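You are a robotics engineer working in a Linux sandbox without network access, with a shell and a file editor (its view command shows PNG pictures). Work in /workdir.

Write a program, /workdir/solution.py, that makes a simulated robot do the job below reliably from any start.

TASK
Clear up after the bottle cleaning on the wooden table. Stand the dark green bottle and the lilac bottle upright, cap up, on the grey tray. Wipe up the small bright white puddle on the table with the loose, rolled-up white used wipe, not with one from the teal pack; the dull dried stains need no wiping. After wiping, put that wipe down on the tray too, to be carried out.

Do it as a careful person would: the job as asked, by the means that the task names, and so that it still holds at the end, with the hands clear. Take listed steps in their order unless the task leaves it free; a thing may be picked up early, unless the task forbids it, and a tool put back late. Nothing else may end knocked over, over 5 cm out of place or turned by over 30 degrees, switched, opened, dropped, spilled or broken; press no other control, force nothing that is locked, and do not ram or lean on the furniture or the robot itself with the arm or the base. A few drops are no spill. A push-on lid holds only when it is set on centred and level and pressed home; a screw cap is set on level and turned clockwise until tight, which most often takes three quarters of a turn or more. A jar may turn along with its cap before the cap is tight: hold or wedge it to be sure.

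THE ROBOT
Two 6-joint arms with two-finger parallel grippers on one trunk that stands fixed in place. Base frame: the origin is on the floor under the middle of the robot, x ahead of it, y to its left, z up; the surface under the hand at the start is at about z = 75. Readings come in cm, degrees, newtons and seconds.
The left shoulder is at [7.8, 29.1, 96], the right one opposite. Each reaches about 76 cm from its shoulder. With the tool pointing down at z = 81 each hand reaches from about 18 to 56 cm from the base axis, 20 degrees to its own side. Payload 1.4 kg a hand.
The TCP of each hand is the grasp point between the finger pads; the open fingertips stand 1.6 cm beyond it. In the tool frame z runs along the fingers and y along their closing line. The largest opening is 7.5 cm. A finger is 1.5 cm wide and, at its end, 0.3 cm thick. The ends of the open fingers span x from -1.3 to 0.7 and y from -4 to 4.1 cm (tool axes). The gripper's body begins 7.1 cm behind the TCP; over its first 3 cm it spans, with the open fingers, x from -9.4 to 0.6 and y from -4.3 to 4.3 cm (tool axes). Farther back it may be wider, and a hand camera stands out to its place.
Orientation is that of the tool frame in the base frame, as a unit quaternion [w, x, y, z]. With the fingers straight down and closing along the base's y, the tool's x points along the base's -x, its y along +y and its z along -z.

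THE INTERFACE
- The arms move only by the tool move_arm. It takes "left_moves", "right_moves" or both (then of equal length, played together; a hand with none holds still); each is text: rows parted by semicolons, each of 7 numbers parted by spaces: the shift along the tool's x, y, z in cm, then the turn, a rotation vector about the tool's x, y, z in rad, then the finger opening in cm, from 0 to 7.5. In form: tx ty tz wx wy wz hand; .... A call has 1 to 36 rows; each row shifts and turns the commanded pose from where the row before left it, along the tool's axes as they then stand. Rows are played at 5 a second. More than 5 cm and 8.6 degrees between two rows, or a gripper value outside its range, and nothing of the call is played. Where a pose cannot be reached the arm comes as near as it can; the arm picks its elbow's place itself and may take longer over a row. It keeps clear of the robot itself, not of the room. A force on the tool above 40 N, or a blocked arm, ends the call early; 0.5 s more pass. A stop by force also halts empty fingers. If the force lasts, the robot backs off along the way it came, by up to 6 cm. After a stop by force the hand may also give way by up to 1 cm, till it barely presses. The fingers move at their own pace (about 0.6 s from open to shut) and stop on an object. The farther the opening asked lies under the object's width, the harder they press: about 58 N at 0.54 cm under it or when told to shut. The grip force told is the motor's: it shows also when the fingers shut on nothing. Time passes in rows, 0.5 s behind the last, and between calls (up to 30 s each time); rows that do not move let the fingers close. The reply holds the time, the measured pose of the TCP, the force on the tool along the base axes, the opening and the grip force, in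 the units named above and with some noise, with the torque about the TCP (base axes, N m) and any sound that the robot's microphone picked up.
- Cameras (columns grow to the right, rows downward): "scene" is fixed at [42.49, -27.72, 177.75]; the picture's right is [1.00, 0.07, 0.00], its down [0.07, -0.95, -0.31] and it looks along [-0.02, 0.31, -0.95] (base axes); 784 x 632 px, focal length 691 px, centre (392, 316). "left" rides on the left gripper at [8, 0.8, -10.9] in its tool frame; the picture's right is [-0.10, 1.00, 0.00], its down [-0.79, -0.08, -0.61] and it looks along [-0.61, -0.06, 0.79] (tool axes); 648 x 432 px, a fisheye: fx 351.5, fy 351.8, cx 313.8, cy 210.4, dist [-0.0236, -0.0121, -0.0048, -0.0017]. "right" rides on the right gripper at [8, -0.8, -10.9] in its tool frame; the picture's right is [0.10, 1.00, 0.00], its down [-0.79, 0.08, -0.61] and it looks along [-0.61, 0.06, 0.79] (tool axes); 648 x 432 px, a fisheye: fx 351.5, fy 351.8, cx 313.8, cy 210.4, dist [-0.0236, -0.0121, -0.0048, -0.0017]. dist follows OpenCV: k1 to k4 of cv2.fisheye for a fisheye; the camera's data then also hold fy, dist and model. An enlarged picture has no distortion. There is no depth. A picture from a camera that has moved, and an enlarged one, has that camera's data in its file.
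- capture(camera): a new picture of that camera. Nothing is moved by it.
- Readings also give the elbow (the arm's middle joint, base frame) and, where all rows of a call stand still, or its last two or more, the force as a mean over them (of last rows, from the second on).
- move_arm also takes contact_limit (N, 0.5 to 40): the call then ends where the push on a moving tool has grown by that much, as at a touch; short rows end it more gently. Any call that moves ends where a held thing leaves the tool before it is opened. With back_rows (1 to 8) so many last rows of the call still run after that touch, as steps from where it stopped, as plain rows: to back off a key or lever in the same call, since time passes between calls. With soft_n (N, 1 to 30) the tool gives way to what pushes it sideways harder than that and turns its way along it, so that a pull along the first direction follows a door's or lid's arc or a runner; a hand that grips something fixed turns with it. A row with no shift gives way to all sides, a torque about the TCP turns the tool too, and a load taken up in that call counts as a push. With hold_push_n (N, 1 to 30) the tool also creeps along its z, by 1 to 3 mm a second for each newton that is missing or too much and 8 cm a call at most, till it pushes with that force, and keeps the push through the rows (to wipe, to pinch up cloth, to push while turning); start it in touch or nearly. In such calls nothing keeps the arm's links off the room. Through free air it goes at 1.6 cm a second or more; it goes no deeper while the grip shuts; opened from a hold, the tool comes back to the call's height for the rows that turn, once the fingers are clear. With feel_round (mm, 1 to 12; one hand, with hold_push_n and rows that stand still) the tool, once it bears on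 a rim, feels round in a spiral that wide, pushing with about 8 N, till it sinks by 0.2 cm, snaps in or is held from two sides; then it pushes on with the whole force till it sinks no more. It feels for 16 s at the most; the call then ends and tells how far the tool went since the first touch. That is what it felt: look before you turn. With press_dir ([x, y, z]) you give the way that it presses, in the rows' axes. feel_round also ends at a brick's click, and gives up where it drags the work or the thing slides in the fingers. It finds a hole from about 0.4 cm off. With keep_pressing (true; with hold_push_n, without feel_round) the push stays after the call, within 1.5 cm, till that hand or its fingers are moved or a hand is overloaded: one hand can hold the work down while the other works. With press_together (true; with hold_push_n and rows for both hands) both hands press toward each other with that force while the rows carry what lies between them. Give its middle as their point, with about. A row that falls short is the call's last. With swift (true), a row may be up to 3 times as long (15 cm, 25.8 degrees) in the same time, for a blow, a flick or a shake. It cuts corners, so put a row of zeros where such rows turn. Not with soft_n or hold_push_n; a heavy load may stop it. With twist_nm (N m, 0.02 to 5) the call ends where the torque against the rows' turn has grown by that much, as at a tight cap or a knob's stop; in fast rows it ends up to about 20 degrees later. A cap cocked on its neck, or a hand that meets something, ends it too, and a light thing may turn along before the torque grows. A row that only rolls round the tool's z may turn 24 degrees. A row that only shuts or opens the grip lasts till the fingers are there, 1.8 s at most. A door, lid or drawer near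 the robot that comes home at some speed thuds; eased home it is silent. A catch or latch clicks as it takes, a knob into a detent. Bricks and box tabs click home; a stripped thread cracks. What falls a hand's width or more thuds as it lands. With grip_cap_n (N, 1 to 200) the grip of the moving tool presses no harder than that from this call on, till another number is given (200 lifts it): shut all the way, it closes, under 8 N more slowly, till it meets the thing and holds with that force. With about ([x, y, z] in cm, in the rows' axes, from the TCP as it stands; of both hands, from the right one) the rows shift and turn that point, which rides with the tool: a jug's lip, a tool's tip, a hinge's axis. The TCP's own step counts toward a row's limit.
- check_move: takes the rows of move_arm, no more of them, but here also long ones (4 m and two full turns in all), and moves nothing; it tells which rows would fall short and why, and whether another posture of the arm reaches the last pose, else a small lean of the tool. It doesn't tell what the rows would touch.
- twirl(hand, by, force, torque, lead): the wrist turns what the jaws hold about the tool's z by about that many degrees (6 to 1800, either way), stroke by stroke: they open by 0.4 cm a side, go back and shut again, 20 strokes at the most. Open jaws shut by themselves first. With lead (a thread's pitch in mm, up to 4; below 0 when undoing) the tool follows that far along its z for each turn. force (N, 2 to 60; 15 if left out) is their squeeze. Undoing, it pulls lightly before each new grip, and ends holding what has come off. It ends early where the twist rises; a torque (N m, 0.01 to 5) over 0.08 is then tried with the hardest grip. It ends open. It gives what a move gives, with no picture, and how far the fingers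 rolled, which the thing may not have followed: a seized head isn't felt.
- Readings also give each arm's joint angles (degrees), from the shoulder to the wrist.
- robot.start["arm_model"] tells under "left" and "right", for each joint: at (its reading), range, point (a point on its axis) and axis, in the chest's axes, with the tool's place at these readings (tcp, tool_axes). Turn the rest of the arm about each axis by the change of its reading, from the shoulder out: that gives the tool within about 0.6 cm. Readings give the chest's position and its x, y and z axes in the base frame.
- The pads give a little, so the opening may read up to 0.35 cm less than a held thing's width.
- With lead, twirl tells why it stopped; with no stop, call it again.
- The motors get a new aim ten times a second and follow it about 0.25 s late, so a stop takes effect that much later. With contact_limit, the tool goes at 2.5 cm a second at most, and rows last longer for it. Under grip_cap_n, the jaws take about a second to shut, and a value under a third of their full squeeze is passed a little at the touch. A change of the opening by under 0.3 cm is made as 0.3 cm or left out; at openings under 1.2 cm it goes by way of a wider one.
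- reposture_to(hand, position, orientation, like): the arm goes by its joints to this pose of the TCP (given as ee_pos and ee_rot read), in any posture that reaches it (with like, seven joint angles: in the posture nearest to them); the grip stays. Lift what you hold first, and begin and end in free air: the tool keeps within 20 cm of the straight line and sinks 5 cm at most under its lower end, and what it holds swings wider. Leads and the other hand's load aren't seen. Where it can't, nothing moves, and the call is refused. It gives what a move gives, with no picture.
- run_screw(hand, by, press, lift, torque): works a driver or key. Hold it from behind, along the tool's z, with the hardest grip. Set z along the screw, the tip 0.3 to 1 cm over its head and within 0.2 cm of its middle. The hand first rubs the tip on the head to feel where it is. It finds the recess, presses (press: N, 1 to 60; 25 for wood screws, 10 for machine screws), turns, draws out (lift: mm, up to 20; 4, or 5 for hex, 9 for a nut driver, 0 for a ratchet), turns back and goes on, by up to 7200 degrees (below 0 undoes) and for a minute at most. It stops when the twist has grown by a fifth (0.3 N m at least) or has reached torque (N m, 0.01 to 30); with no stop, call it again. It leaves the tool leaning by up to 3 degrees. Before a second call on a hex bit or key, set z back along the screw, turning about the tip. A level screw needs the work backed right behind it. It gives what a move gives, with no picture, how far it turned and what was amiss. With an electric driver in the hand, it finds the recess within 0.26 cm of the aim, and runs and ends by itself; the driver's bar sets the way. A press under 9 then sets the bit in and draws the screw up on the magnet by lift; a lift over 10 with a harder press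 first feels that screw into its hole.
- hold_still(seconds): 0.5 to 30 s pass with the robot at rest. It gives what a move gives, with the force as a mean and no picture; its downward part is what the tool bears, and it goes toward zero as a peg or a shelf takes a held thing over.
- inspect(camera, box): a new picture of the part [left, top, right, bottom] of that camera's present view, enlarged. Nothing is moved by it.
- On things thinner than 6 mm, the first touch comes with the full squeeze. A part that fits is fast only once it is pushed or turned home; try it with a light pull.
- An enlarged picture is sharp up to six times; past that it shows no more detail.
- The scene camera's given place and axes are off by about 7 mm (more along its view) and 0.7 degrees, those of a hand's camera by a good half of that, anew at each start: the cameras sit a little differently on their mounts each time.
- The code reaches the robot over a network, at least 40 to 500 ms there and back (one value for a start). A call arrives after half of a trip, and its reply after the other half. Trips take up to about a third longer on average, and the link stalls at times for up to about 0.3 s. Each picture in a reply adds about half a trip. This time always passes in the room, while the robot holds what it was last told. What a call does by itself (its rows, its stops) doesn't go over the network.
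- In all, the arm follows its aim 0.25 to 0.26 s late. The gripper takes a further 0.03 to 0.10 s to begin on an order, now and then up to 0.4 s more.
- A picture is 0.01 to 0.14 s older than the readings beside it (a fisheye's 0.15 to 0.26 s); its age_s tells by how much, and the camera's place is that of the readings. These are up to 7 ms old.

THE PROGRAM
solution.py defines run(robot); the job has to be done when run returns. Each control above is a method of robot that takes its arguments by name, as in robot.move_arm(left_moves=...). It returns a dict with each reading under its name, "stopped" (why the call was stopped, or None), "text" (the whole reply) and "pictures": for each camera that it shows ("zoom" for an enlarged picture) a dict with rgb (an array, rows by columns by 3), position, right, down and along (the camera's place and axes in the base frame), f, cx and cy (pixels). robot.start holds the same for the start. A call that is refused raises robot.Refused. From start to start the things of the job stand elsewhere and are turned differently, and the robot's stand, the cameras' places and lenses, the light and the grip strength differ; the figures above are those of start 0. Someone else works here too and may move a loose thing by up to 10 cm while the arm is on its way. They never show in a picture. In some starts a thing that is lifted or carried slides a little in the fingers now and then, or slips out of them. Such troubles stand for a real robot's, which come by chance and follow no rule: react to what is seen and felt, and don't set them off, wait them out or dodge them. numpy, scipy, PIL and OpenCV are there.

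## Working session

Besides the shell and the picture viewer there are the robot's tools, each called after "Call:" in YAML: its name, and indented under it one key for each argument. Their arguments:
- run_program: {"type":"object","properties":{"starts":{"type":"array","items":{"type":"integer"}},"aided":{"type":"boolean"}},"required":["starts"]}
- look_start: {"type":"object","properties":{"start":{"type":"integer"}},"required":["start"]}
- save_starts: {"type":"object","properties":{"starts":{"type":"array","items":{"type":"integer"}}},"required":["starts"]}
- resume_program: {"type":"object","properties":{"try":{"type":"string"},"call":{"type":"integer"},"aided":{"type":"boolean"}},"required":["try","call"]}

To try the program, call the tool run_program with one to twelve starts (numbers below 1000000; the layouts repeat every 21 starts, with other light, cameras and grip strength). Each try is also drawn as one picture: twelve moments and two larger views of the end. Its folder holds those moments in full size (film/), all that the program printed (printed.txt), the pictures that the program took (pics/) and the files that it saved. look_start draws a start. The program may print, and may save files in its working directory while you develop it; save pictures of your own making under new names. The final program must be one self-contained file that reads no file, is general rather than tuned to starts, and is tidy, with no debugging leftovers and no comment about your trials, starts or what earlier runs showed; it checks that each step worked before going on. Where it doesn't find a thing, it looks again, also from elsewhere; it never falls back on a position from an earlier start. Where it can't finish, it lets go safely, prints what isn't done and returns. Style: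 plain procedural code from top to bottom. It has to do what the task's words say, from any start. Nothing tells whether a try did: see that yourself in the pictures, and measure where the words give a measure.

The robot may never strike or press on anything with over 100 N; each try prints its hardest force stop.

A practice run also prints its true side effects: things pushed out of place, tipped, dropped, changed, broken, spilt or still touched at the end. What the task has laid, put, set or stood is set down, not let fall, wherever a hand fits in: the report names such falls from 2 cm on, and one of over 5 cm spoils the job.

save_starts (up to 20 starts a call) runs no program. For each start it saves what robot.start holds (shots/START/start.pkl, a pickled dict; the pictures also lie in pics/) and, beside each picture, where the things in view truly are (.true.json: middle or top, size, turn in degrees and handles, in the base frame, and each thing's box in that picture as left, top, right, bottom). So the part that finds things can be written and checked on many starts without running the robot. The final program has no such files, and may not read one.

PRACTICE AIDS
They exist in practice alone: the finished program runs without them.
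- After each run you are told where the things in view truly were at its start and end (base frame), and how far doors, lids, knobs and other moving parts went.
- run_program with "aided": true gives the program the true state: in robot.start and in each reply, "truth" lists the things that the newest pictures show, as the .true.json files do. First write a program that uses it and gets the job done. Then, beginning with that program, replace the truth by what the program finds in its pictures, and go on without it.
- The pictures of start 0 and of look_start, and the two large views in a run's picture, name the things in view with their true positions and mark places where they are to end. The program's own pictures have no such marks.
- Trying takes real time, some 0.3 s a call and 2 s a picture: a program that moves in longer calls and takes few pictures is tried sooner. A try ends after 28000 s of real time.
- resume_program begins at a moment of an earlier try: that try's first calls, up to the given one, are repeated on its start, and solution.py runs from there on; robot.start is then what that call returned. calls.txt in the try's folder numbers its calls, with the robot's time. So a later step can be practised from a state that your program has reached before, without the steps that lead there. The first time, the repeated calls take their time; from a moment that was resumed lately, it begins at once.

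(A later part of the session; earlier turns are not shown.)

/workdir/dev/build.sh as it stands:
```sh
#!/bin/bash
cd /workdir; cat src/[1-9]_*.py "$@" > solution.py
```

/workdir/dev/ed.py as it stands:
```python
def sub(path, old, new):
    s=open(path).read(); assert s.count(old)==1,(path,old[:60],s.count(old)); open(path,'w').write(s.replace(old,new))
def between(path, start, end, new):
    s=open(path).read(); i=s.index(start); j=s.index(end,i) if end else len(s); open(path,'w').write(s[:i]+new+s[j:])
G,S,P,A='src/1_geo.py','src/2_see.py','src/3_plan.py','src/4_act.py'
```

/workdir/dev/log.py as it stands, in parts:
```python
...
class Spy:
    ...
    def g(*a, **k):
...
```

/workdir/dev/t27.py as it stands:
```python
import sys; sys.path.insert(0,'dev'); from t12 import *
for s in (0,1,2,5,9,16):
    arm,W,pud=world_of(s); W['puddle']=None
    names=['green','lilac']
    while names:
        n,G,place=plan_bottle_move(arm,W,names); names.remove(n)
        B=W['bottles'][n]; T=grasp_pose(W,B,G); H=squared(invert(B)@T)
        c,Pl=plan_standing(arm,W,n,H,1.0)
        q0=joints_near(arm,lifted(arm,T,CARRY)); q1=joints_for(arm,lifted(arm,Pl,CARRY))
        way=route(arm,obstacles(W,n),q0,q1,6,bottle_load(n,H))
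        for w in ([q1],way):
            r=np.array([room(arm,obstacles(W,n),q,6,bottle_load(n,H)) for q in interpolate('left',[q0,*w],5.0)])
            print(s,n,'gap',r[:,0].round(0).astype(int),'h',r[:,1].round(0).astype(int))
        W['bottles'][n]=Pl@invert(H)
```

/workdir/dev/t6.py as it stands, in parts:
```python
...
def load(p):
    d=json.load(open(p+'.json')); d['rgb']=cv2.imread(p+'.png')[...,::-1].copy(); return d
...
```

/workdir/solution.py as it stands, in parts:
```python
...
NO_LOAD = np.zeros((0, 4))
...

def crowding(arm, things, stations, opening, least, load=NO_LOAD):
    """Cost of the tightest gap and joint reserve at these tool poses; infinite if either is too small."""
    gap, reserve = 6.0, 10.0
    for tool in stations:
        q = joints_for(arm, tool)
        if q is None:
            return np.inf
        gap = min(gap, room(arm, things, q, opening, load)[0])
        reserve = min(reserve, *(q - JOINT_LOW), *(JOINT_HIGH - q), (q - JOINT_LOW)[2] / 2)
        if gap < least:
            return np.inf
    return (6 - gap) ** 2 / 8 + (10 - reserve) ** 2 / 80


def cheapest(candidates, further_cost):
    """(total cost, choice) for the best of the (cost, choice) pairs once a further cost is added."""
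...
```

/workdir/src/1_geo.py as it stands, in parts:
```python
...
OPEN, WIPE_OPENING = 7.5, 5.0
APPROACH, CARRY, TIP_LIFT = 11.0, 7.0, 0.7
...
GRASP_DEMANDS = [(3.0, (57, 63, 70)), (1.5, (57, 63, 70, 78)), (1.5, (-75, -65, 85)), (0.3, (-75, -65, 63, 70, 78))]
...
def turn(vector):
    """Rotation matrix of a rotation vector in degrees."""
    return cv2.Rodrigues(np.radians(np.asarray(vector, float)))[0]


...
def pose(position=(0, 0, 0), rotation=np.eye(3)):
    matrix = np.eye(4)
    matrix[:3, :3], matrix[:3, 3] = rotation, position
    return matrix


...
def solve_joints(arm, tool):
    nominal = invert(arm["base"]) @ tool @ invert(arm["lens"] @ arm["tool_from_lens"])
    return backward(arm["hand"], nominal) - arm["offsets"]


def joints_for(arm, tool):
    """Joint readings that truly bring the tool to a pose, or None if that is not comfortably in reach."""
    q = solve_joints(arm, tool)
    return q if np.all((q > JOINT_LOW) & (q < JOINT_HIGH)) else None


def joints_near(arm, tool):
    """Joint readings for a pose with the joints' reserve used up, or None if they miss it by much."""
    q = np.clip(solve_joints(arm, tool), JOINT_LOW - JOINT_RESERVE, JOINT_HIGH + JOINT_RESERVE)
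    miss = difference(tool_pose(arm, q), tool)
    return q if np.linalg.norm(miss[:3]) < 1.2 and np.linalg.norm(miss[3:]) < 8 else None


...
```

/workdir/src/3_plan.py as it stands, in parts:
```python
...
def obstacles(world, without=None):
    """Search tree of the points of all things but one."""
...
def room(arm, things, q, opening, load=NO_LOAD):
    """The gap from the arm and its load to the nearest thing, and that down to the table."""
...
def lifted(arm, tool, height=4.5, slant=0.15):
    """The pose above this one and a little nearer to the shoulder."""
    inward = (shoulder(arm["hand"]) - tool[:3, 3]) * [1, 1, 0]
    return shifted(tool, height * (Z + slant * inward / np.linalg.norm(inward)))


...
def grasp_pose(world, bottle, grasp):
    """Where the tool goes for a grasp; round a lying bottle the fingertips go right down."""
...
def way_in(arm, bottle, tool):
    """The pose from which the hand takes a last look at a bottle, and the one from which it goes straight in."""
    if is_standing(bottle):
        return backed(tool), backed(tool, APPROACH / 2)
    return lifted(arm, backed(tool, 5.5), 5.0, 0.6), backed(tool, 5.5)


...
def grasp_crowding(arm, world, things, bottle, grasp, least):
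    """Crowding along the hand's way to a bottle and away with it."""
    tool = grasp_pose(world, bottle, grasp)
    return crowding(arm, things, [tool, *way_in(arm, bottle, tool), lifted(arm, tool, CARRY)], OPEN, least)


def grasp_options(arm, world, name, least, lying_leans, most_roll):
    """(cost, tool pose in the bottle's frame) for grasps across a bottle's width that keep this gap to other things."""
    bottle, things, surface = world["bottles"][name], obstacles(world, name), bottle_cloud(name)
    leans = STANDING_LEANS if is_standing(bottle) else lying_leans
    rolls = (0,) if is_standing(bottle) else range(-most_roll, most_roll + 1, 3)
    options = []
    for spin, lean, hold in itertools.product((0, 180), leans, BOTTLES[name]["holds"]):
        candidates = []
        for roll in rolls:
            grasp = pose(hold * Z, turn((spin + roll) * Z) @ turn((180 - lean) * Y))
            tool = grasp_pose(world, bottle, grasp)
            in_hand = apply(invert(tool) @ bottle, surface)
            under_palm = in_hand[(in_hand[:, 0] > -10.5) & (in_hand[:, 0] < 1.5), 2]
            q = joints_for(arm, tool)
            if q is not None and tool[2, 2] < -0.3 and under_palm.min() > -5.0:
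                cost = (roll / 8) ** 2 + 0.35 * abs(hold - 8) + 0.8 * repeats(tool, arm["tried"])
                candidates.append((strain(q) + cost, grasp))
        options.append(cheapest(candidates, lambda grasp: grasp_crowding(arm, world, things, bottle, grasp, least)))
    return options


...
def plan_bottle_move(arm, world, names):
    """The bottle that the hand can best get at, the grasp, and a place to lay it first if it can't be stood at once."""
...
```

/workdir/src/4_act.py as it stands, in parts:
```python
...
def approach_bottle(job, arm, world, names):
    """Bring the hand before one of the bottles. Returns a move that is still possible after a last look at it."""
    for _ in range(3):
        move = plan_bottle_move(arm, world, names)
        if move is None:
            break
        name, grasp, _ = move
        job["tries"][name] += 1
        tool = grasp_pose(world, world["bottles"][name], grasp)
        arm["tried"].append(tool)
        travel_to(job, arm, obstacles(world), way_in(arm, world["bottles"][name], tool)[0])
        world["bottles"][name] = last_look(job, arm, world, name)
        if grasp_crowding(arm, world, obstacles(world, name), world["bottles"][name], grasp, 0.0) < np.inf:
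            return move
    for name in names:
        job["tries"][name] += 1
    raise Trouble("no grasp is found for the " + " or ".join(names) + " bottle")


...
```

```bash
cd /workdir; grep -v "^ *#" runs/021_start44/log.txt | cut -c1-220 | head -70; for d in runs/021_*; do echo $d; grep -h "HELD" $d/log.txt | awk '{print}' | sed 's/mid.*tilt/tilt/' | cut -c1-130; done | head -120
```

```text
 > calibrate
 CAL 7 base [ 2.27  0.41 -0.67 -0.02 -1.09 -0.02] off [-1.15  1.09 -0.68  2.99 -1.44 -0.69] lens [-0.34  0.2  -0.19 -0.37  0.14  1.07]
 > survey
  = find_tray P[ 40.18 -19.24   0.  ] z[0. 0. 1.] y[-0.02  1.    0.  ] (0.7s)
  = find_bottle green P[55.2   7.43 76.99] z[0.24 0.97 0.  ] y[-0.97  0.24  0.  ] (1.3s)
  = find_bottle lilac P[45.03 32.33 75.  ] z[0. 0. 1.] y[-1.    0.02  0.  ] (0.5s)
  = find_wipe [31.19 20.8  76.2 ] 10.3x2.6 yaw 160 (0.1s)
  = find_puddle [35.03 10.77 75.  ] 4.7x3.6 yaw -160 (0.1s)
 TRUE [('dark gree', [57.3, 14.1, 77.0], 90), ('lilac bot', [45.5, 31.6, 82.3], 0), ('used wet ', [32.0, 20.2, 75.9], None)]
 = plan_bottle_move lilac P[ 0.  0. 11.] z[ 0.57  0.   -0.82] y[0. 1. 0.] None (2.6s)
 > travel
  = keep_up False (0.2s)
 = last_look lilac P[44.93 32.54 75.  ] z[0. 0. 1.] y[-0.99 -0.13  0.  ] (4.6s)
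 = plan_bottle_move lilac P[ 0.  0. 11.] z[-0.57  0.   -0.82] y[-0. -1.  0.] None (3.2s)
 > travel
  = keep_up False (0.2s)
 = last_look lilac P[44.94 32.36 75.  ] z[0. 0. 1.] y[-0.99  0.1   0.  ] (4.6s)
 = plan_bottle_move lilac P[ 0.  0. 10.] z[ 0.71  0.   -0.71] y[0. 1. 0.] None (2.1s)
 > travel
  = keep_up False (0.2s)
 = last_look lilac P[44.97 32.41 75.  ] z[0. 0. 1.] y[-1.    0.02  0.  ] (4.2s)
 > let_go
 > survey
  > travel
  = find_tray P[ 40.19 -19.23   0.  ] z[0. 0. 1.] y[-0.02  1.    0.  ] (0.2s)
   = find_bottle green P[55.21  7.44 76.99] z[0.24 0.97 0.  ] y[-0.97  0.24  0.  ] (0.4s)
  = follow_bottle green P[55.21  7.44 76.99] z[0.24 0.97 0.  ] y[-0.97  0.24  0.  ] (0.4s)
   = find_bottle lilac P[45.03 32.33 75.  ] z[0. 0. 1.] y[-1.    0.02  0.  ] (0.4s)
  = follow_bottle lilac P[45.03 32.33 75.  ] z[0. 0. 1.] y[-1.    0.02  0.  ] (0.4s)
  = find_wipe [31.2 20.8 76.2] 10.3x2.6 yaw 160 (0.1s)
 TRUE [('dark gree', [57.3, 14.1, 77.0], 90), ('lilac bot', [45.5, 31.6, 82.3], 0), ('used wet ', [32.0, 20.2, 75.9], None)]
 = plan_bottle_move lilac P[0. 0. 8.] z[ 0.5  -0.   -0.87] y[-0. -1.  0.] None (2.0s)
 > travel
  = keep_up False (0.2s)
 = last_look lilac P[45.01 32.41 75.  ] z[0. 0. 1.] y[-1.    0.03  0.  ] (3.9s)
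 > pick_bottle lilac
  > creep
  > creep
 > stand_bottle lilac
  = fit_held lilac P[ 0.05 -0.06  8.21] z[ 0.5  -0.   -0.87] y[-0. -1. -0.] (0.9s)
  HELD lilac change [-0.06  0.1  -0.23  0.49 -0.02 -0.02] mid [43.55 32.65 88.5 ] tilt 2.5 true ([44.0, 32.0, 87.9], 2)
  = keep_up False (0.2s)
  > travel
  = fit_held lilac P[ 0.03 -0.19  8.43] z[ 0.5  -0.   -0.87] y[-0. -1. -0.] (0.8s)
  HELD lilac change [-0.02  0.13 -0.22 -0.    0.02  0.  ] mid [39.44 -9.84 90.29] tilt 0.2 true ([39.5, -10.5, 89.7], 1)
  = keep_up False (0.3s)
  > touch_down
  = fit_held lilac P[ 0.1  -0.25  8.57] z[ 0.51 -0.   -0.86] y[-0. -1. -0.] (0.8s)
  HELD lilac change [-0.19  0.02 -0.14 -0.18  0.7   0.  ] mid [ 40.06 -10.84  83.27] tilt 0.7 true ([40.0, -11.5, 82.7], 1)
  > release
  > creep
 > survey
  > travel
  = find_tray P[ 40.18 -19.26   0.  ] z[0. 0. 1.] y[-0.02  1.    0.  ] (0.1s)
   = find_bottle green P[55.2   7.43 76.99] z[0.24 0.97 0.  ] y[-0.97  0.24  0.  ] (0.3s)
  = follow_bottle green P[55.2   7.43 76.99] z[0.24 0.97 0.  ] y[-0.97  0.24  0.  ] (0.3s)
   = find_bottle lilac None (0.3s)
  = follow_bottle lilac P[ 40.12 -10.73  75.4 ] z[0. 0. 1.] y[-0.25  0.97  0.  ] (0.4s)
  = find_wipe [31.19 20.8  76.2 ] 10.3x2.6 yaw 160 (0.1s)
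 TRUE [('dark gree', [57.3, 14.1, 77.0], 90), ('lilac bot', [40.0, -11.4, 82.7], 0), ('used wet ', [32.0, 20.2, 75.9], None)]
 = plan_bottle_move green P[0. 0. 9.] z[ 0.93 -0.1  -0.34] y[0.1  0.99 0.  ] None (0.5s)
 > travel
  = keep_up False (0.2s)
 = last_look green P[55.27  7.32 76.99] z[0.23 0.97 0.  ] y[-0.97  0.23  0.  ] (3.7s)
 > pick_bottle green
  > creep
  > creep
  > touch_down
 > stand_bottle green
  = fit_held green P[-0.18  0.02  8.95] z[ 0.93 -0.1  -0.35] y[ 0.1   0.99 -0.  ] (1.2s)
runs/021_start39
  HELD lilac change [ 0.08 -0.1   0.02 -0.53 -0.43  0.03] tilt 2.4 true ([50.2, 34.5, 87.4], 3)
  HELD lilac change [ 0.03  0.12 -0.01  0.5  -0.13  0.01] tilt 1.1 true ([29.2, -18.3, 89.4], 2)
  HELD lilac change [-0.03 -0.09  0.02 -0.48  0.13 -0.01] tilt 3.0 true ([29.5, -20.0, 82.8], 2)
  HELD green change [ 0.    0.01 -0.04  0.46 -0.11  0.08] tilt 89.9 true ([55.8, 19.1, 82.7], 90)
  HELD green change [ 0.01  0.    0.   -0.   -0.01 -0.  ] tilt 0.9 true ([51.8, -12.8, 90.0], 2)
  HELD green change [ 0.17 -0.07 -0.44 -0.89 -1.8   0.02] tilt 4.3 true ([53.0, -14.3, 83.5], 3)
runs/021_start40
  HELD green change [ 0.    0.01 -0.03  0.35 -0.08  0.05] tilt 89.7 true ([56.2, 23.9, 81.3], 90)
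  HELD green change [-0.1  -0.56 -0.   -3.42  0.56 -0.03] tilt 3.6 true ([28.3, -17.7, 90.4], 3)
  HELD green change [-0.   -0.01  0.02 -0.13  0.02 -0.  ] tilt 3.0 true ([29.2, -19.7, 83.5], 2)
  HELD lilac change [ 0.04  0.03 -0.01  0.13 -0.23 -0.  ] tilt 1.6 true ([45.2, 46.6, 88.0], 2)
  HELD lilac change [-0.12  0.09 -0.01  0.81  0.79  0.01] tilt 1.5 true ([49.6, -2.5, 89.7], 2)
  HELD lilac change [-0.15  0.15  0.01  0.73  0.72  0.  ] tilt 1.1 true ([51.2, -4.0, 82.8], 2)
runs/021_start41
  HELD lilac change [ 0.01  0.04 -0.01  0.11 -0.02 -0.  ] tilt 2.2 true ([48.7, 33.0, 87.7], 2)
  HELD lilac change [ 0.14 -0.27  0.1  -2.42 -1.36 -0.01] tilt 3.0 true ([35.6, -23.2, 89.4], 1)
  HELD lilac change [-0.17  0.28 -0.08  2.36  1.34  0.  ] tilt 1.5 true ([36.3, -24.7, 82.8], 2)
  HELD green change [ 0.    0.01 -0.02  0.31 -0.08  0.04] tilt 89.6 true ([56.1, 14.3, 81.6], 90)
  HELD green change [-0.23  0.09 -0.09  1.58  3.56  0.04] tilt 3.9 true ([55.3, -16.0, 89.7], 2)
  HELD green change [-0.    0.01  0.01 -0.08 -0.18  0.  ] tilt 2.0 true ([55.9, -17.2, 83.5], 5)
runs/021_start42
  HELD lilac change [-0.04  0.   -0.    0.03  0.29 -0.  ] tilt 2.1 true ([47.4, 26.8, 88.0], 2)
  HELD lilac change [-0.01 -0.01 -0.   -0.03 -0.02 -0.  ] tilt 0.5 true ([34.5, -23.4, 89.4], 1)
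  HELD lilac change [-0.07  0.11 -0.01  0.84  0.48 -0.01] tilt 1.1 true ([35.0, -25.1, 82.8], 2)
  HELD green change [-0.    0.01 -0.04  0.36 -0.08  0.05] tilt 89.9 true ([56.0, 14.2, 82.4], 90)
  HELD green change [ 0.13 -0.03  0.03 -0.19 -1.22 -0.  ] tilt 1.2 true ([54.9, -12.6, 89.9], 2)
  HELD green change [-0.01  0.02  0.   -0.04 -0.25  0.  ] tilt 1.9 true ([56.1, -13.9, 83.4], 1)
runs/021_start43
  HELD green change [-0.    0.   -0.01  0.2  -0.05  0.02] tilt 89.8 true ([56.1, 19.2, 82.4], 90)
  HELD green change [-0.07 -0.04  0.02 -0.43  0.16 -0.  ] tilt 0.6 true ([27.5, -15.0, 90.3], 0)
  HELD green change [-0.02 -0.04  0.01 -0.14  0.05 -0.  ] tilt 1.3 true ([28.1, -16.6, 83.4], 1)
  HELD lilac change [ 0.04 -0.12 -0.03 -0.71  0.17  0.02] tilt 1.8 true ([40.6, 27.4, 88.2], 2)
  HELD lilac change [-0.    0.25  0.23  0.68 -0.18  0.  ] tilt 0.5 true ([44.7, -2.1, 89.8], 1)
  HELD lilac change [-0.    0.05 -0.12  0.27 -0.07  0.  ] tilt 1.2 true ([45.9, -3.4, 82.7], 1)
runs/021_start44
  HELD lilac change [-0.06  0.1  -0.23  0.49 -0.02 -0.02] tilt 2.5 true ([44.0, 32.0, 87.9], 2)
  HELD lilac change [-0.02  0.13 -0.22 -0.    0.02  0.  ] tilt 0.2 true ([39.5, -10.5, 89.7], 1)
  HELD lilac change [-0.19  0.02 -0.14 -0.18  0.7   0.  ] tilt 0.7 true ([40.0, -11.5, 82.7], 1)
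  HELD green change [ 0.    0.01 -0.05  0.5  -0.12  0.03] tilt 89.8 true ([55.7, 14.3, 81.4], 90)
  HELD green change [ 0.01  0.04 -0.01  0.31  0.05  0.  ] tilt 0.7 true ([53.1, -10.4, 90.0], 1)
  HELD green change [-0.01 -0.05  0.01 -0.09 -0.01 -0.  ] tilt 2.1 true ([54.1, -11.7, 83.4], 1)
runs/021_start46
  HELD green change [-0.    0.01 -0.02  0.24 -0.06  0.02] tilt 90.0 true ([55.8, 14.2, 82.4], 90)
  HELD green change [ 0.01  0.07 -0.02  1.08 -0.41 -0.  ] tilt 1.2 true ([28.1, -27.4, 90.0], 1)
  HELD green change [-0.   -0.02  0.01 -0.18  0.07 -0.  ] tilt 2.3 true ([28.9, -29.0, 83.5], 2)
  HELD lilac change [-0.07 -0.01 -0.03 -0.03  0.92  0.01] tilt 2.4 true ([44.6, 13.0, 87.9], 2)
  HELD lilac change [-0.16  0.21 -0.03  1.91  1.08  0.01] tilt 2.2 true ([42.2, -13.4, 89.6], 1)
  HELD lilac change [ 0.02 -0.03  0.03 -0.54 -0.3  -0.  ] tilt 1.5 true ([42.9, -14.6, 82.8], 3)
runs/021_start47
  HELD green change [-0.03 -0.04  0.17 -1.44  0.37 -0.18] tilt 90.6 true ([56.3, 9.4, 81.7], 89)
  HELD green change [ 0.01 -0.02 -0.01  0.37 -0.06  0.  ] tilt 0.2 true ([28.6, -32.2, 89.6], 1)
  HELD green change [ 0.   -0.02  0.01 -0.14  0.02 -0.  ] tilt 2.2 true ([29.3, -33.9, 83.5], 3)
  HELD lilac change [ 0.   -0.03 -0.03 -0.41  0.13  0.01] tilt 1.9 true ([39.4, 21.5, 88.1], 1)
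  HELD lilac change [ 0.03 -0.04 -0.01 -0.11 -0.06 -0.  ] tilt 0.5 true ([42.4, -15.7, 89.5], 1)
  HELD lilac change [-0.14  0.26 -0.01  1.45  0.83  0.  ] tilt 0.4 true ([43.3, -17.1, 82.7], 0)
runs/021_start51
  HELD lilac change [-0.   -0.01 -0.03 -0.3   0.16  0.01] tilt 1.7 true ([45.8, 15.7, 88.0], 1)
  HELD lilac change [ 0.13 -0.12  0.06 -0.84 -0.84 -0.  ] tilt 1.1 true ([48.1, -11.1, 89.1], 0)
  HELD lilac change [-0.04  0.19 -0.12  0.93  0.94 -0.  ] tilt 0.3 true ([48.9, -12.1, 83.1], 0)
  HELD green change [ 0.    0.   -0.02  0.11 -0.02  0.01] tilt 89.9 true ([55.8, 14.3, 81.8], 90)
  HELD green change [ 0.32 -0.86  0.16 -6.55 -2.99 -0.1 ] tilt 7.1 true ([42.0, -28.2, 90.1], 5)
  HELD green change [-0.01  0.01  0.02 -0.23 -0.1  -0.  ] tilt 3.3 true ([43.3, -29.8, 83.4], 1)
runs/021_start58
  HELD green change [-0.01  0.   -0.04  0.25  0.15 -0.06] tilt 89.7 true ([43.4, 35.7, 82.8], 90)
  HELD green change [ 0.06  0.09 -0.78 -0.15 -0.02 -0.  ] tilt 0.5 true ([51.8, -11.1, 89.5], 3)
  HELD green change [-0.02  0.27  0.    1.73  0.26  0.02] tilt 0.8 true ([53.0, -12.5, 83.5], 3)
  HELD lilac change [ 0.17  0.24 -4.29  1.11 -1.31 -0.04] tilt 1.4 true ([36.2, 29.9, 83.8], 2)
  HELD lilac change [ 0.01  0.01 -0.02  0.08  0.13  0.  ] tilt 0.5 true ([53.7, 6.7, 89.4], 1)
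  HELD lilac change [-0.05  0.03 -0.02  0.21  0.36 -0.  ] tilt 0.2 true ([54.6, 6.0, 82.7], 1)
runs/021_start72
  HELD lilac change [-0.01 -0.02 -0.02 -0.25  0.15  0.01] tilt 1.9 true ([45.6, 15.7, 88.2], 0)
  HELD lilac change [ 0.1  -0.1   0.06 -0.8  -0.8  -0.  ] tilt 1.1 true ([48.2, -11.3, 89.7], 1)
  HELD lilac change [-0.12  0.12 -0.06  1.2   1.19 -0.  ] tilt 1.0 true ([48.9, -12.6, 83.1], 2)
  HELD green change [-0.    0.01 -0.03  0.33 -0.08  0.04] tilt 89.6 true ([56.3, 14.1, 82.4], 90)
  HELD green change [ 0.02 -0.18  0.01 -0.87 -0.09 -0.01] tilt 1.1 true ([36.9, -28.3, 89.7], 2)
  HELD green change [-0.01  0.06 -0.01  0.51  0.06  0.  ] tilt 1.2 true ([37.8, -29.6, 83.5], 2)
runs/021_start79
  HELD green change [ 0.01 -0.    0.01 -0.1  -0.06  0.02] tilt 89.9 true ([43.2, 35.6, 83.2], 90)
  HELD green change [-0.07  0.31 -0.04  3.49  0.57 -0.01] tilt 3.6 true ([51.9, -14.9, 89.6], 1)
  HELD green change [ 0.01 -0.01  0.   -0.16 -0.02 -0.  ] tilt 2.6 true ([52.9, -16.0, 83.5], 5)
  HELD lilac change [ 0.04  0.03 -0.01  0.   -0.   -0.  ] tilt 1.9 true ([36.4, 29.9, 88.2], 2)
  HELD lilac change [ 0.35 -0.22  0.08 -1.38 -2.36 -0.  ] tilt 3.1 true ([53.9, 6.4, 89.6], 0)
  HELD lilac change [-0.22  0.13 -0.04  0.76  1.28  0.  ] tilt 0.8 true ([55.0, 5.8, 82.8], 2)
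```

```bash
cd /workdir && ls runs/021_start44/ && cat > dev/t28.py <<'E'
import sys,pickle; sys.path.insert(0,'dev'); sys.path.insert(0,'.')
import importlib.util, numpy as np
src=''.join(open('src/%s.py'%n).read() for n in ('1_geo','2_see','3_plan','4_act')); exec(src)
np.set_printoptions(suppress=True,precision=1,linewidth=200)
d='runs/021_start44/'; arm=pickle.load(open(d+'01_arm.pkl','rb')); W=pickle.load(open(d+'02_world.pkl','rb'))
B0=W['bottles']['lilac']
for yaw in (-10,-5,0,5,10):
    W['bottles']['lilac']=B0@pose(rotation=turn(yaw*Z))
    for dem in GRASP_DEMANDS[:2]:
        opts=[o for o in grasp_options(arm,W,'lilac',*dem,15) if o[0]<np.inf]
        print(yaw,dem,[(round(c,1),g[2,3],int(round(np.degrees(np.arctan2(g[0,2],-g[2,2])))),int(g[1,1])) for c,g in opts])
    n,G,_=plan_bottle_move(arm,W,['green','lilac']); B=W['bottles'][n]; T=grasp_pose(W,B,G)
    print(n,G[:3,3],G[:3,2])
    for t in [T,*way_in(arm,B,T),lifted(arm,T,CARRY)]:
        q=solve_joints(arm,t); print('   ',q,room(arm,obstacles(W,n),q,7.5))
E
python dev/t28.py
```

```text
01_arm.pkl
02_world.pkl
03_world.pkl
04_held.pkl
05_held.pkl
06_held.pkl
07_world.pkl
08_held.pkl
09_held.pkl
10_held.pkl
11_world.pkl
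calls.txt
film
film.png
log.txt
pics
printed.txt
solution.py
-10 (3.0, (57, 63, 70)) [(np.float64(1.4), np.float64(11.0), 0, 1), (np.float64(1.4), np.float64(11.0), 15, 1), (np.float64(1.4), np.float64(11.0), 25, 1), (np.float64(1.5), np.float64(11.0), 35, 0), (np.float64(1.3), np.float64(10.0), 45, 1), (np.float64(1.7), np.float64(11.0), 45, 1), (np.float64(0.8), np.float64(8.0), 45, -1), (np.float64(1.1), np.float64(10.0), 45, -1), (np.float64(1.5), np.float64(11.0), 45, -1), (np.float64(0.4), np.float64(8.0), 30, -1), (np.float64(1.5), np.float64(11.0), 30, -1), (np.float64(1.5), np.float64(11.0), 15, 0), (np.float64(1.7), np.float64(11.0), 0, -1), (np.float64(2.8), np.float64(11.0), -15, -1)]
-10 (1.5, (57, 63, 70, 78)) [(np.float64(1.4), np.float64(11.0), 0, 1), (np.float64(1.4), np.float64(11.0), 15, 1), (np.float64(1.4), np.float64(11.0), 25, 1), (np.float64(1.5), np.float64(11.0), 35, 0), (np.float64(1.3), np.float64(10.0), 45, 1), (np.float64(1.7), np.float64(11.0), 45, 1), (np.float64(0.8), np.float64(8.0), 45, -1), (np.float64(1.1), np.float64(10.0), 45, -1), (np.float64(1.5), np.float64(11.0), 45, -1), (np.float64(0.4), np.float64(8.0), 30, -1), (np.float64(1.5), np.float64(11.0), 30, -1), (np.float64(1.5), np.float64(11.0), 15, 0), (np.float64(1.7), np.float64(11.0), 0, -1), (np.float64(2.8), np.float64(11.0), -15, -1)]
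lilac [ 0.  0. 10.] [ 0.7  0.  -0.7]
    [ 11.1  28.8 102.8  44.2 136.4  89.6] (np.float64(9.56508723369762), np.float64(8.527207793864179))
    [ 22.8  27.9  85.7  73.8 135.4 105.9] (np.float64(9.61743991209722), np.float64(16.305382386916236))
    [ 17.   27.3  95.6  58.9 136.2  97.9] (np.float64(9.65151849002026), np.float64(12.416295090390193))
    [ 11.4  21.5  96.6  58.1 136.4  90. ] (np.float64(9.937808213484994), np.float64(15.527207793864179))
-5 (3.0, (57, 63, 70)) [(np.float64(2.1), np.float64(11.0), -15, 0), (np.float64(1.4), np.float64(11.0), 0, 1), (np.float64(1.5), np.float64(11.0), 15, 1), (np.float64(1.5), np.float64(11.0), 25, 1), (np.float64(1.7), np.float64(11.0), 35, 0), (np.float64(2.3), np.float64(10.0), 45, 1), (np.float64(2.7), np.float64(11.0), 45, 1), (np.float64(0.8), np.float64(8.0), 45, -1), (np.float64(1.3), np.float64(10.0), 45, -1), (np.float64(1.9), np.float64(11.0), 45, -1), (np.float64(0.3), np.float64(8.0), 30, -1), (np.float64(1.4), np.float64(11.0), 30, -1), (np.float64(1.5), np.float64(11.0), 15, 0), (np.float64(1.6), np.float64(11.0), 0, -1), (np.float64(2.3), np.float64(11.0), -15, -1)]
-5 (1.5, (57, 63, 70, 78)) [(np.float64(2.1), np.float64(11.0), -15, 0), (np.float64(1.4), np.float64(11.0), 0, 1), (np.float64(1.5), np.float64(11.0), 15, 1), (np.float64(1.5), np.float64(11.0), 25, 1), (np.float64(1.7), np.float64(11.0), 35, 0), (np.float64(2.3), np.float64(10.0), 45, 1), (np.float64(2.7), np.float64(11.0), 45, 1), (np.float64(0.8), np.float64(8.0), 45, -1), (np.float64(1.3), np.float64(10.0), 45, -1), (np.float64(1.9), np.float64(11.0), 45, -1), (np.float64(0.3), np.float64(8.0), 30, -1), (np.float64(1.4), np.float64(11.0), 30, -1), (np.float64(1.5), np.float64(11.0), 15, 0), (np.float64(1.6), np.float64(11.0), 0, -1), (np.float64(2.3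), np.float64(11.0), -15, -1)]
lilac [ 0.  0. 10.] [ 0.7  0.  -0.7]
    [ 11.   31.5  98.5  50.8 136.3  96.6] (np.float64(9.403011535016896), np.float64(8.527207793864179))
    [ 22.3  32.4  79.   80.2 134.4 112. ] (np.float64(9.348253192096545), np.float64(16.305382386916207))
    [ 16.8  30.9  90.2  65.4 135.6 104.6] (np.float64(9.443342578433752), np.float64(12.416295090390193))
    [ 11.4  24.5  92.4  64.3 136.3  97.1] (np.float64(9.797653585912622), np.float64(15.527207793864193))
0 (3.0, (57, 63, 70)) [(np.float64(0.7), np.float64(8.0), -30, 1), (np.float64(1.7), np.float64(11.0), -15, 0), (np.float64(1.5), np.float64(11.0), 0, 1), (np.float64(1.5), np.float64(11.0), 15, 1), (np.float64(1.7), np.float64(11.0), 25, 1), (np.float64(2.3), np.float64(11.0), 35, 0), (np.float64(1.3), np.float64(8.0), 45, -1), (np.float64(0.3), np.float64(8.0), 30, -1), (np.float64(1.7), np.float64(11.0), 30, -1), (np.float64(1.5), np.float64(11.0), 15, 0), (np.float64(1.5), np.float64(11.0), 0, -1), (np.float64(1.9), np.float64(11.0), -15, -1), (np.float64(2.9), np.float64(11.0), -25, -1)]
0 (1.5, (57, 63, 70, 78)) [(np.float64(0.7), np.float64(8.0), -30, 1), (np.float64(1.7), np.float64(11.0), -15, 0), (np.float64(1.5), np.float64(11.0), 0, 1), (np.float64(1.5), np.float64(11.0), 15, 1), (np.float64(1.7), np.float64(11.0), 25, 1), (np.float64(2.3), np.float64(11.0), 35, 0), (np.float64(1.3), np.float64(8.0), 45, -1), (np.float64(0.3), np.float64(8.0), 30, -1), (np.float64(1.7), np.float64(11.0), 30, -1), (np.float64(1.5), np.float64(11.0), 15, 0), (np.float64(1.5), np.float64(11.0), 0, -1), (np.float64(1.9), np.float64(11.0), -15, -1), (np.float64(2.9), np.float64(11.0), -25, -1)]
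lilac [ 0.  0. 11.] [ 0.6  0.  -0.8]
    [  7.   30.4  94.8  55.4 126.4  97.2] (np.float64(9.474015594829547), np.float64(9.423756563455001))
    [ 16.1  30.8  73.3  82.5 125.3 108.1] (np.float64(9.448521326828123), np.float64(18.434429050633867))
    [ 11.6  29.4  85.7  68.6 126.  102.7] (np.float64(9.534098649843964), np.float64(13.92909280704444))
    [  7.2  24.4  87.3  69.  126.4  97.5] (np.float64(9.80197470238006), np.float64(16.423756563454972))
5 (3.0, (57, 63, 70)) [(np.float64(1.7), np.float64(8.0), -45, 1), (np.float64(0.4), np.float64(8.0), -30, 1), (np.float64(2.0), np.float64(11.0), -30, 1), (np.float64(1.5), np.float64(11.0), -15, 0), (np.float64(1.5), np.float64(11.0), 0, 1), (np.float64(1.7), np.float64(11.0), 15, 1), (np.float64(2.2), np.float64(11.0), 25, 1), (np.float64(0.4), np.float64(8.0), 30, -1), (np.float64(2.6), np.float64(11.0), 30, -1), (np.float64(1.6), np.float64(11.0), 15, 0), (np.float64(1.5), np.float64(11.0), 0, -1), (np.float64(1.7), np.float64(11.0), -15, -1), (np.float64(2.1), np.float64(11.0), -25, -1)]
5 (1.5, (57, 63, 70, 78)) [(np.float64(1.7), np.float64(8.0), -45, 1), (np.float64(0.4), np.float64(8.0), -30, 1), (np.float64(2.0), np.float64(11.0), -30, 1), (np.float64(1.5), np.float64(11.0), -15, 0), (np.float64(1.5), np.float64(11.0), 0, 1), (np.float64(1.7), np.float64(11.0), 15, 1), (np.float64(2.2), np.float64(11.0), 25, 1), (np.float64(0.4), np.float64(8.0), 30, -1), (np.float64(2.6), np.float64(11.0), 30, -1), (np.float64(1.6), np.float64(11.0), 15, 0), (np.float64(1.5), np.float64(11.0), 0, -1), (np.float64(1.7), np.float64(11.0), -15, -1), (np.float64(2.1), np.float64(11.0), -25, -1)]
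lilac [0. 0. 8.] [-0.5  0.  -0.9]
    [-19.   41.6  93.3  51.5  63.2  73.3] (np.float64(8.691882466051647), np.float64(6.03756443470175))
    [-26.1  39.2  74.4  76.4  64.6  65.5] (np.float64(8.875156474988012), np.float64(15.56384387633058))
    [-22.6  39.3  85.4  63.5  63.9  69.3] (np.float64(8.871771322097937), np.float64(10.800704155516158))
    [-19.4  33.1  90.2  63.2  63.2  72.9] (np.float64(9.301242988754788), np.float64(13.037564434701764))
10 (3.0, (57, 63, 70)) [(np.float64(0.6), np.float64(8.0), -45, 1), (np.float64(1.7), np.float64(10.0), -45, 1), (np.float64(2.5), np.float64(11.0), -45, 1), (np.float64(0.4), np.float64(8.0), -30, 1), (np.float64(1.5), np.float64(11.0), -30, 1), (np.float64(1.5), np.float64(11.0), -15, 0), (np.float64(1.6), np.float64(11.0), 0, 1), (np.float64(2.0), np.float64(11.0), 15, 1), (np.float64(3.1), np.float64(11.0), 25, 1), (np.float64(1.2), np.float64(8.0), 30, -1), (np.float64(2.0), np.float64(11.0), 15, 0), (np.float64(1.5), np.float64(11.0), 0, -1), (np.float64(1.5), np.float64(11.0), -15, -1), (np.float64(1.6), np.float64(11.0), -25, -1), (np.float64(2.1), np.float64(11.0), -35, 0), (np.float64(2.6), np.float64(10.0), -45, -1)]
10 (1.5, (57, 63, 70, 78)) [(np.float64(0.6), np.float64(8.0), -45, 1), (np.float64(1.7), np.float64(10.0), -45, 1), (np.float64(2.5), np.float64(11.0), -45, 1), (np.float64(0.4), np.float64(8.0), -30, 1), (np.float64(1.5), np.float64(11.0), -30, 1), (np.float64(1.5), np.float64(11.0), -15, 0), (np.float64(1.6), np.float64(11.0), 0, 1), (np.float64(2.0), np.float64(11.0), 15, 1), (np.float64(3.1), np.float64(11.0), 25, 1), (np.float64(1.2), np.float64(8.0), 30, -1), (np.float64(2.0), np.float64(11.0), 15, 0), (np.float64(1.5), np.float64(11.0), 0, -1), (np.float64(1.5), np.float64(11.0), -15, -1), (np.float64(1.6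), np.float64(11.0), -25, -1), (np.float64(2.1), np.float64(11.0), -35, 0), (np.float64(2.6), np.float64(10.0), -45, -1)]
lilac [ 0.  0. 10.] [-0.7  0.  -0.7]
    [-14.3  33.8  94.8  56.1  47.  -97.9] (np.float64(9.25631165356189), np.float64(8.527207793864164))
    [ -25.2   35.8   73.7   85.2   49.5 -112.5] (np.float64(9.119910324945772), np.float64(16.305382386916207))
    [ -19.9   33.7   85.9   70.5   48.1 -105.5] (np.float64(9.264069141003143), np.float64(12.416295090390193))
    [-14.6  27.   88.8  69.3  47.1 -98.3] (np.float64(9.66938292908153), np.float64(15.527207793864193))
```

```bash
cd /workdir && python - <<'E'
import sys; sys.path.insert(0,'dev')
from ed import *
sub(P,'''def grasp_options(''','''def is_still_possible(arm, world, name, grasp):
    """Whether a planned grasp can be carried out on a bottle that has turned out to be a little elsewhere."""
    bottle, things = world["bottles"][name], obstacles(world, name)
    tool = grasp_pose(world, bottle, grasp)
    qs = [joints_for(arm, tool)]
    qs += [joints_near(arm, station) for station in (*way_in(arm, bottle, tool), lifted(arm, tool, CARRY))]
    return all(q is not None and room(arm, things, q, OPEN)[0] > 0 for q in qs)


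def grasp_options(''')
sub(A,'''        if grasp_crowding(arm, world, obstacles(world, name), world["bottles"][name], grasp, 0.0) < np.inf:
''','''        if is_still_possible(arm, world, name, grasp):
''')
E
grep -n "grasp_crowding" src/*.py; grep -n "def settle" -A12 src/4_act.py
```

```text
src/3_plan.py:229:def grasp_crowding(arm, world, things, bottle, grasp, least):
src/3_plan.py:261:        options.append(cheapest(candidates, lambda grasp: grasp_crowding(arm, world, things, bottle, grasp, least)))
48:def settle(job, arm, goal, tolerance=0.15):
49-    """Take out what the soft joints leave between the tool and its goal."""
50-    for attempt in range(6):
51-        error = difference(tool_now(job, arm), goal)
52-        if np.linalg.norm(error[:3]) < tolerance and np.linalg.norm(error[3:]) < 8 * tolerance:
53-            break
54-        if attempt >= 3 and np.linalg.norm(error[:3]) > 1.3:
55-            raise Trouble("the hand is held back")
56-        slide(job, arm, nudged(tool_now(job, arm), 0.8 * error))
57-
58-
59-def creep(job, arm, start, end, **options):
60-    """Follow a straight line closely, in short legs that each make up for the error of the last."""
```

```bash
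cd /workdir && python - <<'E'
import sys; sys.path.insert(0,'dev')
from ed import *
between(P,'def grasp_crowding(','def is_still_possible(','''def stations(arm, world, bottle, grasp):
    """The tool's pose at a grasp, and those on its way to the bottle and away with it."""
    tool = grasp_pose(world, bottle, grasp)
    return [tool, *way_in(arm, bottle, tool), lifted(arm, tool, CARRY)]


''')
between(P,'def is_still_possible(','def grasp_options(','''def is_still_possible(arm, world, name, grasp):
    """Whether a planned grasp can be carried out on a bottle that has turned out to be a little elsewhere."""
    things = obstacles(world, name)
    tool, *others = stations(arm, world, world["bottles"][name], grasp)
    qs = [joints_for(arm, tool)] + [joints_near(arm, other) for other in others]
    return all(q is not None and room(arm, things, q, OPEN)[0] > 0 for q in qs)


''')
sub(P,'''        options.append(cheapest(candidates, lambda grasp: grasp_crowding(arm, world, things, bottle, grasp, least)))
''','''        options.append(cheapest(candidates, lambda grasp: crowding(
            arm, things, stations(arm, world, bottle, grasp), OPEN, least)))
''')
sub(P,'''def crowding(arm, things, stations, opening, least, load=NO_LOAD):''','''def crowding(arm, things, tools, opening, least, load=NO_LOAD):''')
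sub(P,'''    for tool in stations:
''','''    for tool in tools:
''')
E
dev/build.sh; python -m pyflakes solution.py; python dev/t26.py 0 6 jitter; python dev/t27.py | head -3; awk 'length>120{print FILENAME": "FNR": "length}' src/*.py; rm -rf dev/src_v021; cp -r src dev/src_v021; dev/build.sh dev/log.py
```

```text
4 L4 H7-15 green h9.0 lean70 [ 26 -28] c1.3 H7-7 lilac h10.0 lean45 [ 43 -14] c0.0 lay [ 33 -13] tilt15
0 lilac gap [10  8  6  5  5  5  6  6  8  9  8  8  8] h [7 8 8 8 8 9 9 9 8 8 8 8 7]
0 lilac gap [10  8  6  5  5  5  6  6  8  9  8  8  8] h [7 8 8 8 8 9 9 9 8 8 8 8 7]
0 green gap [7 7 5 4 3 2 1 0 1 0 0 1 1 3 4 6 7 8] h [7 6 5 4 3 2 2 1 1 0 0 1 1 2 3 4 5 7]
src/2_see.py: 345: 126
src/2_see.py: 351: 121
src/2_see.py: 360: 121
src/3_plan.py: 193: 121
src/4_act.py: 77: 121
python3.13: No module named pyflakes
```

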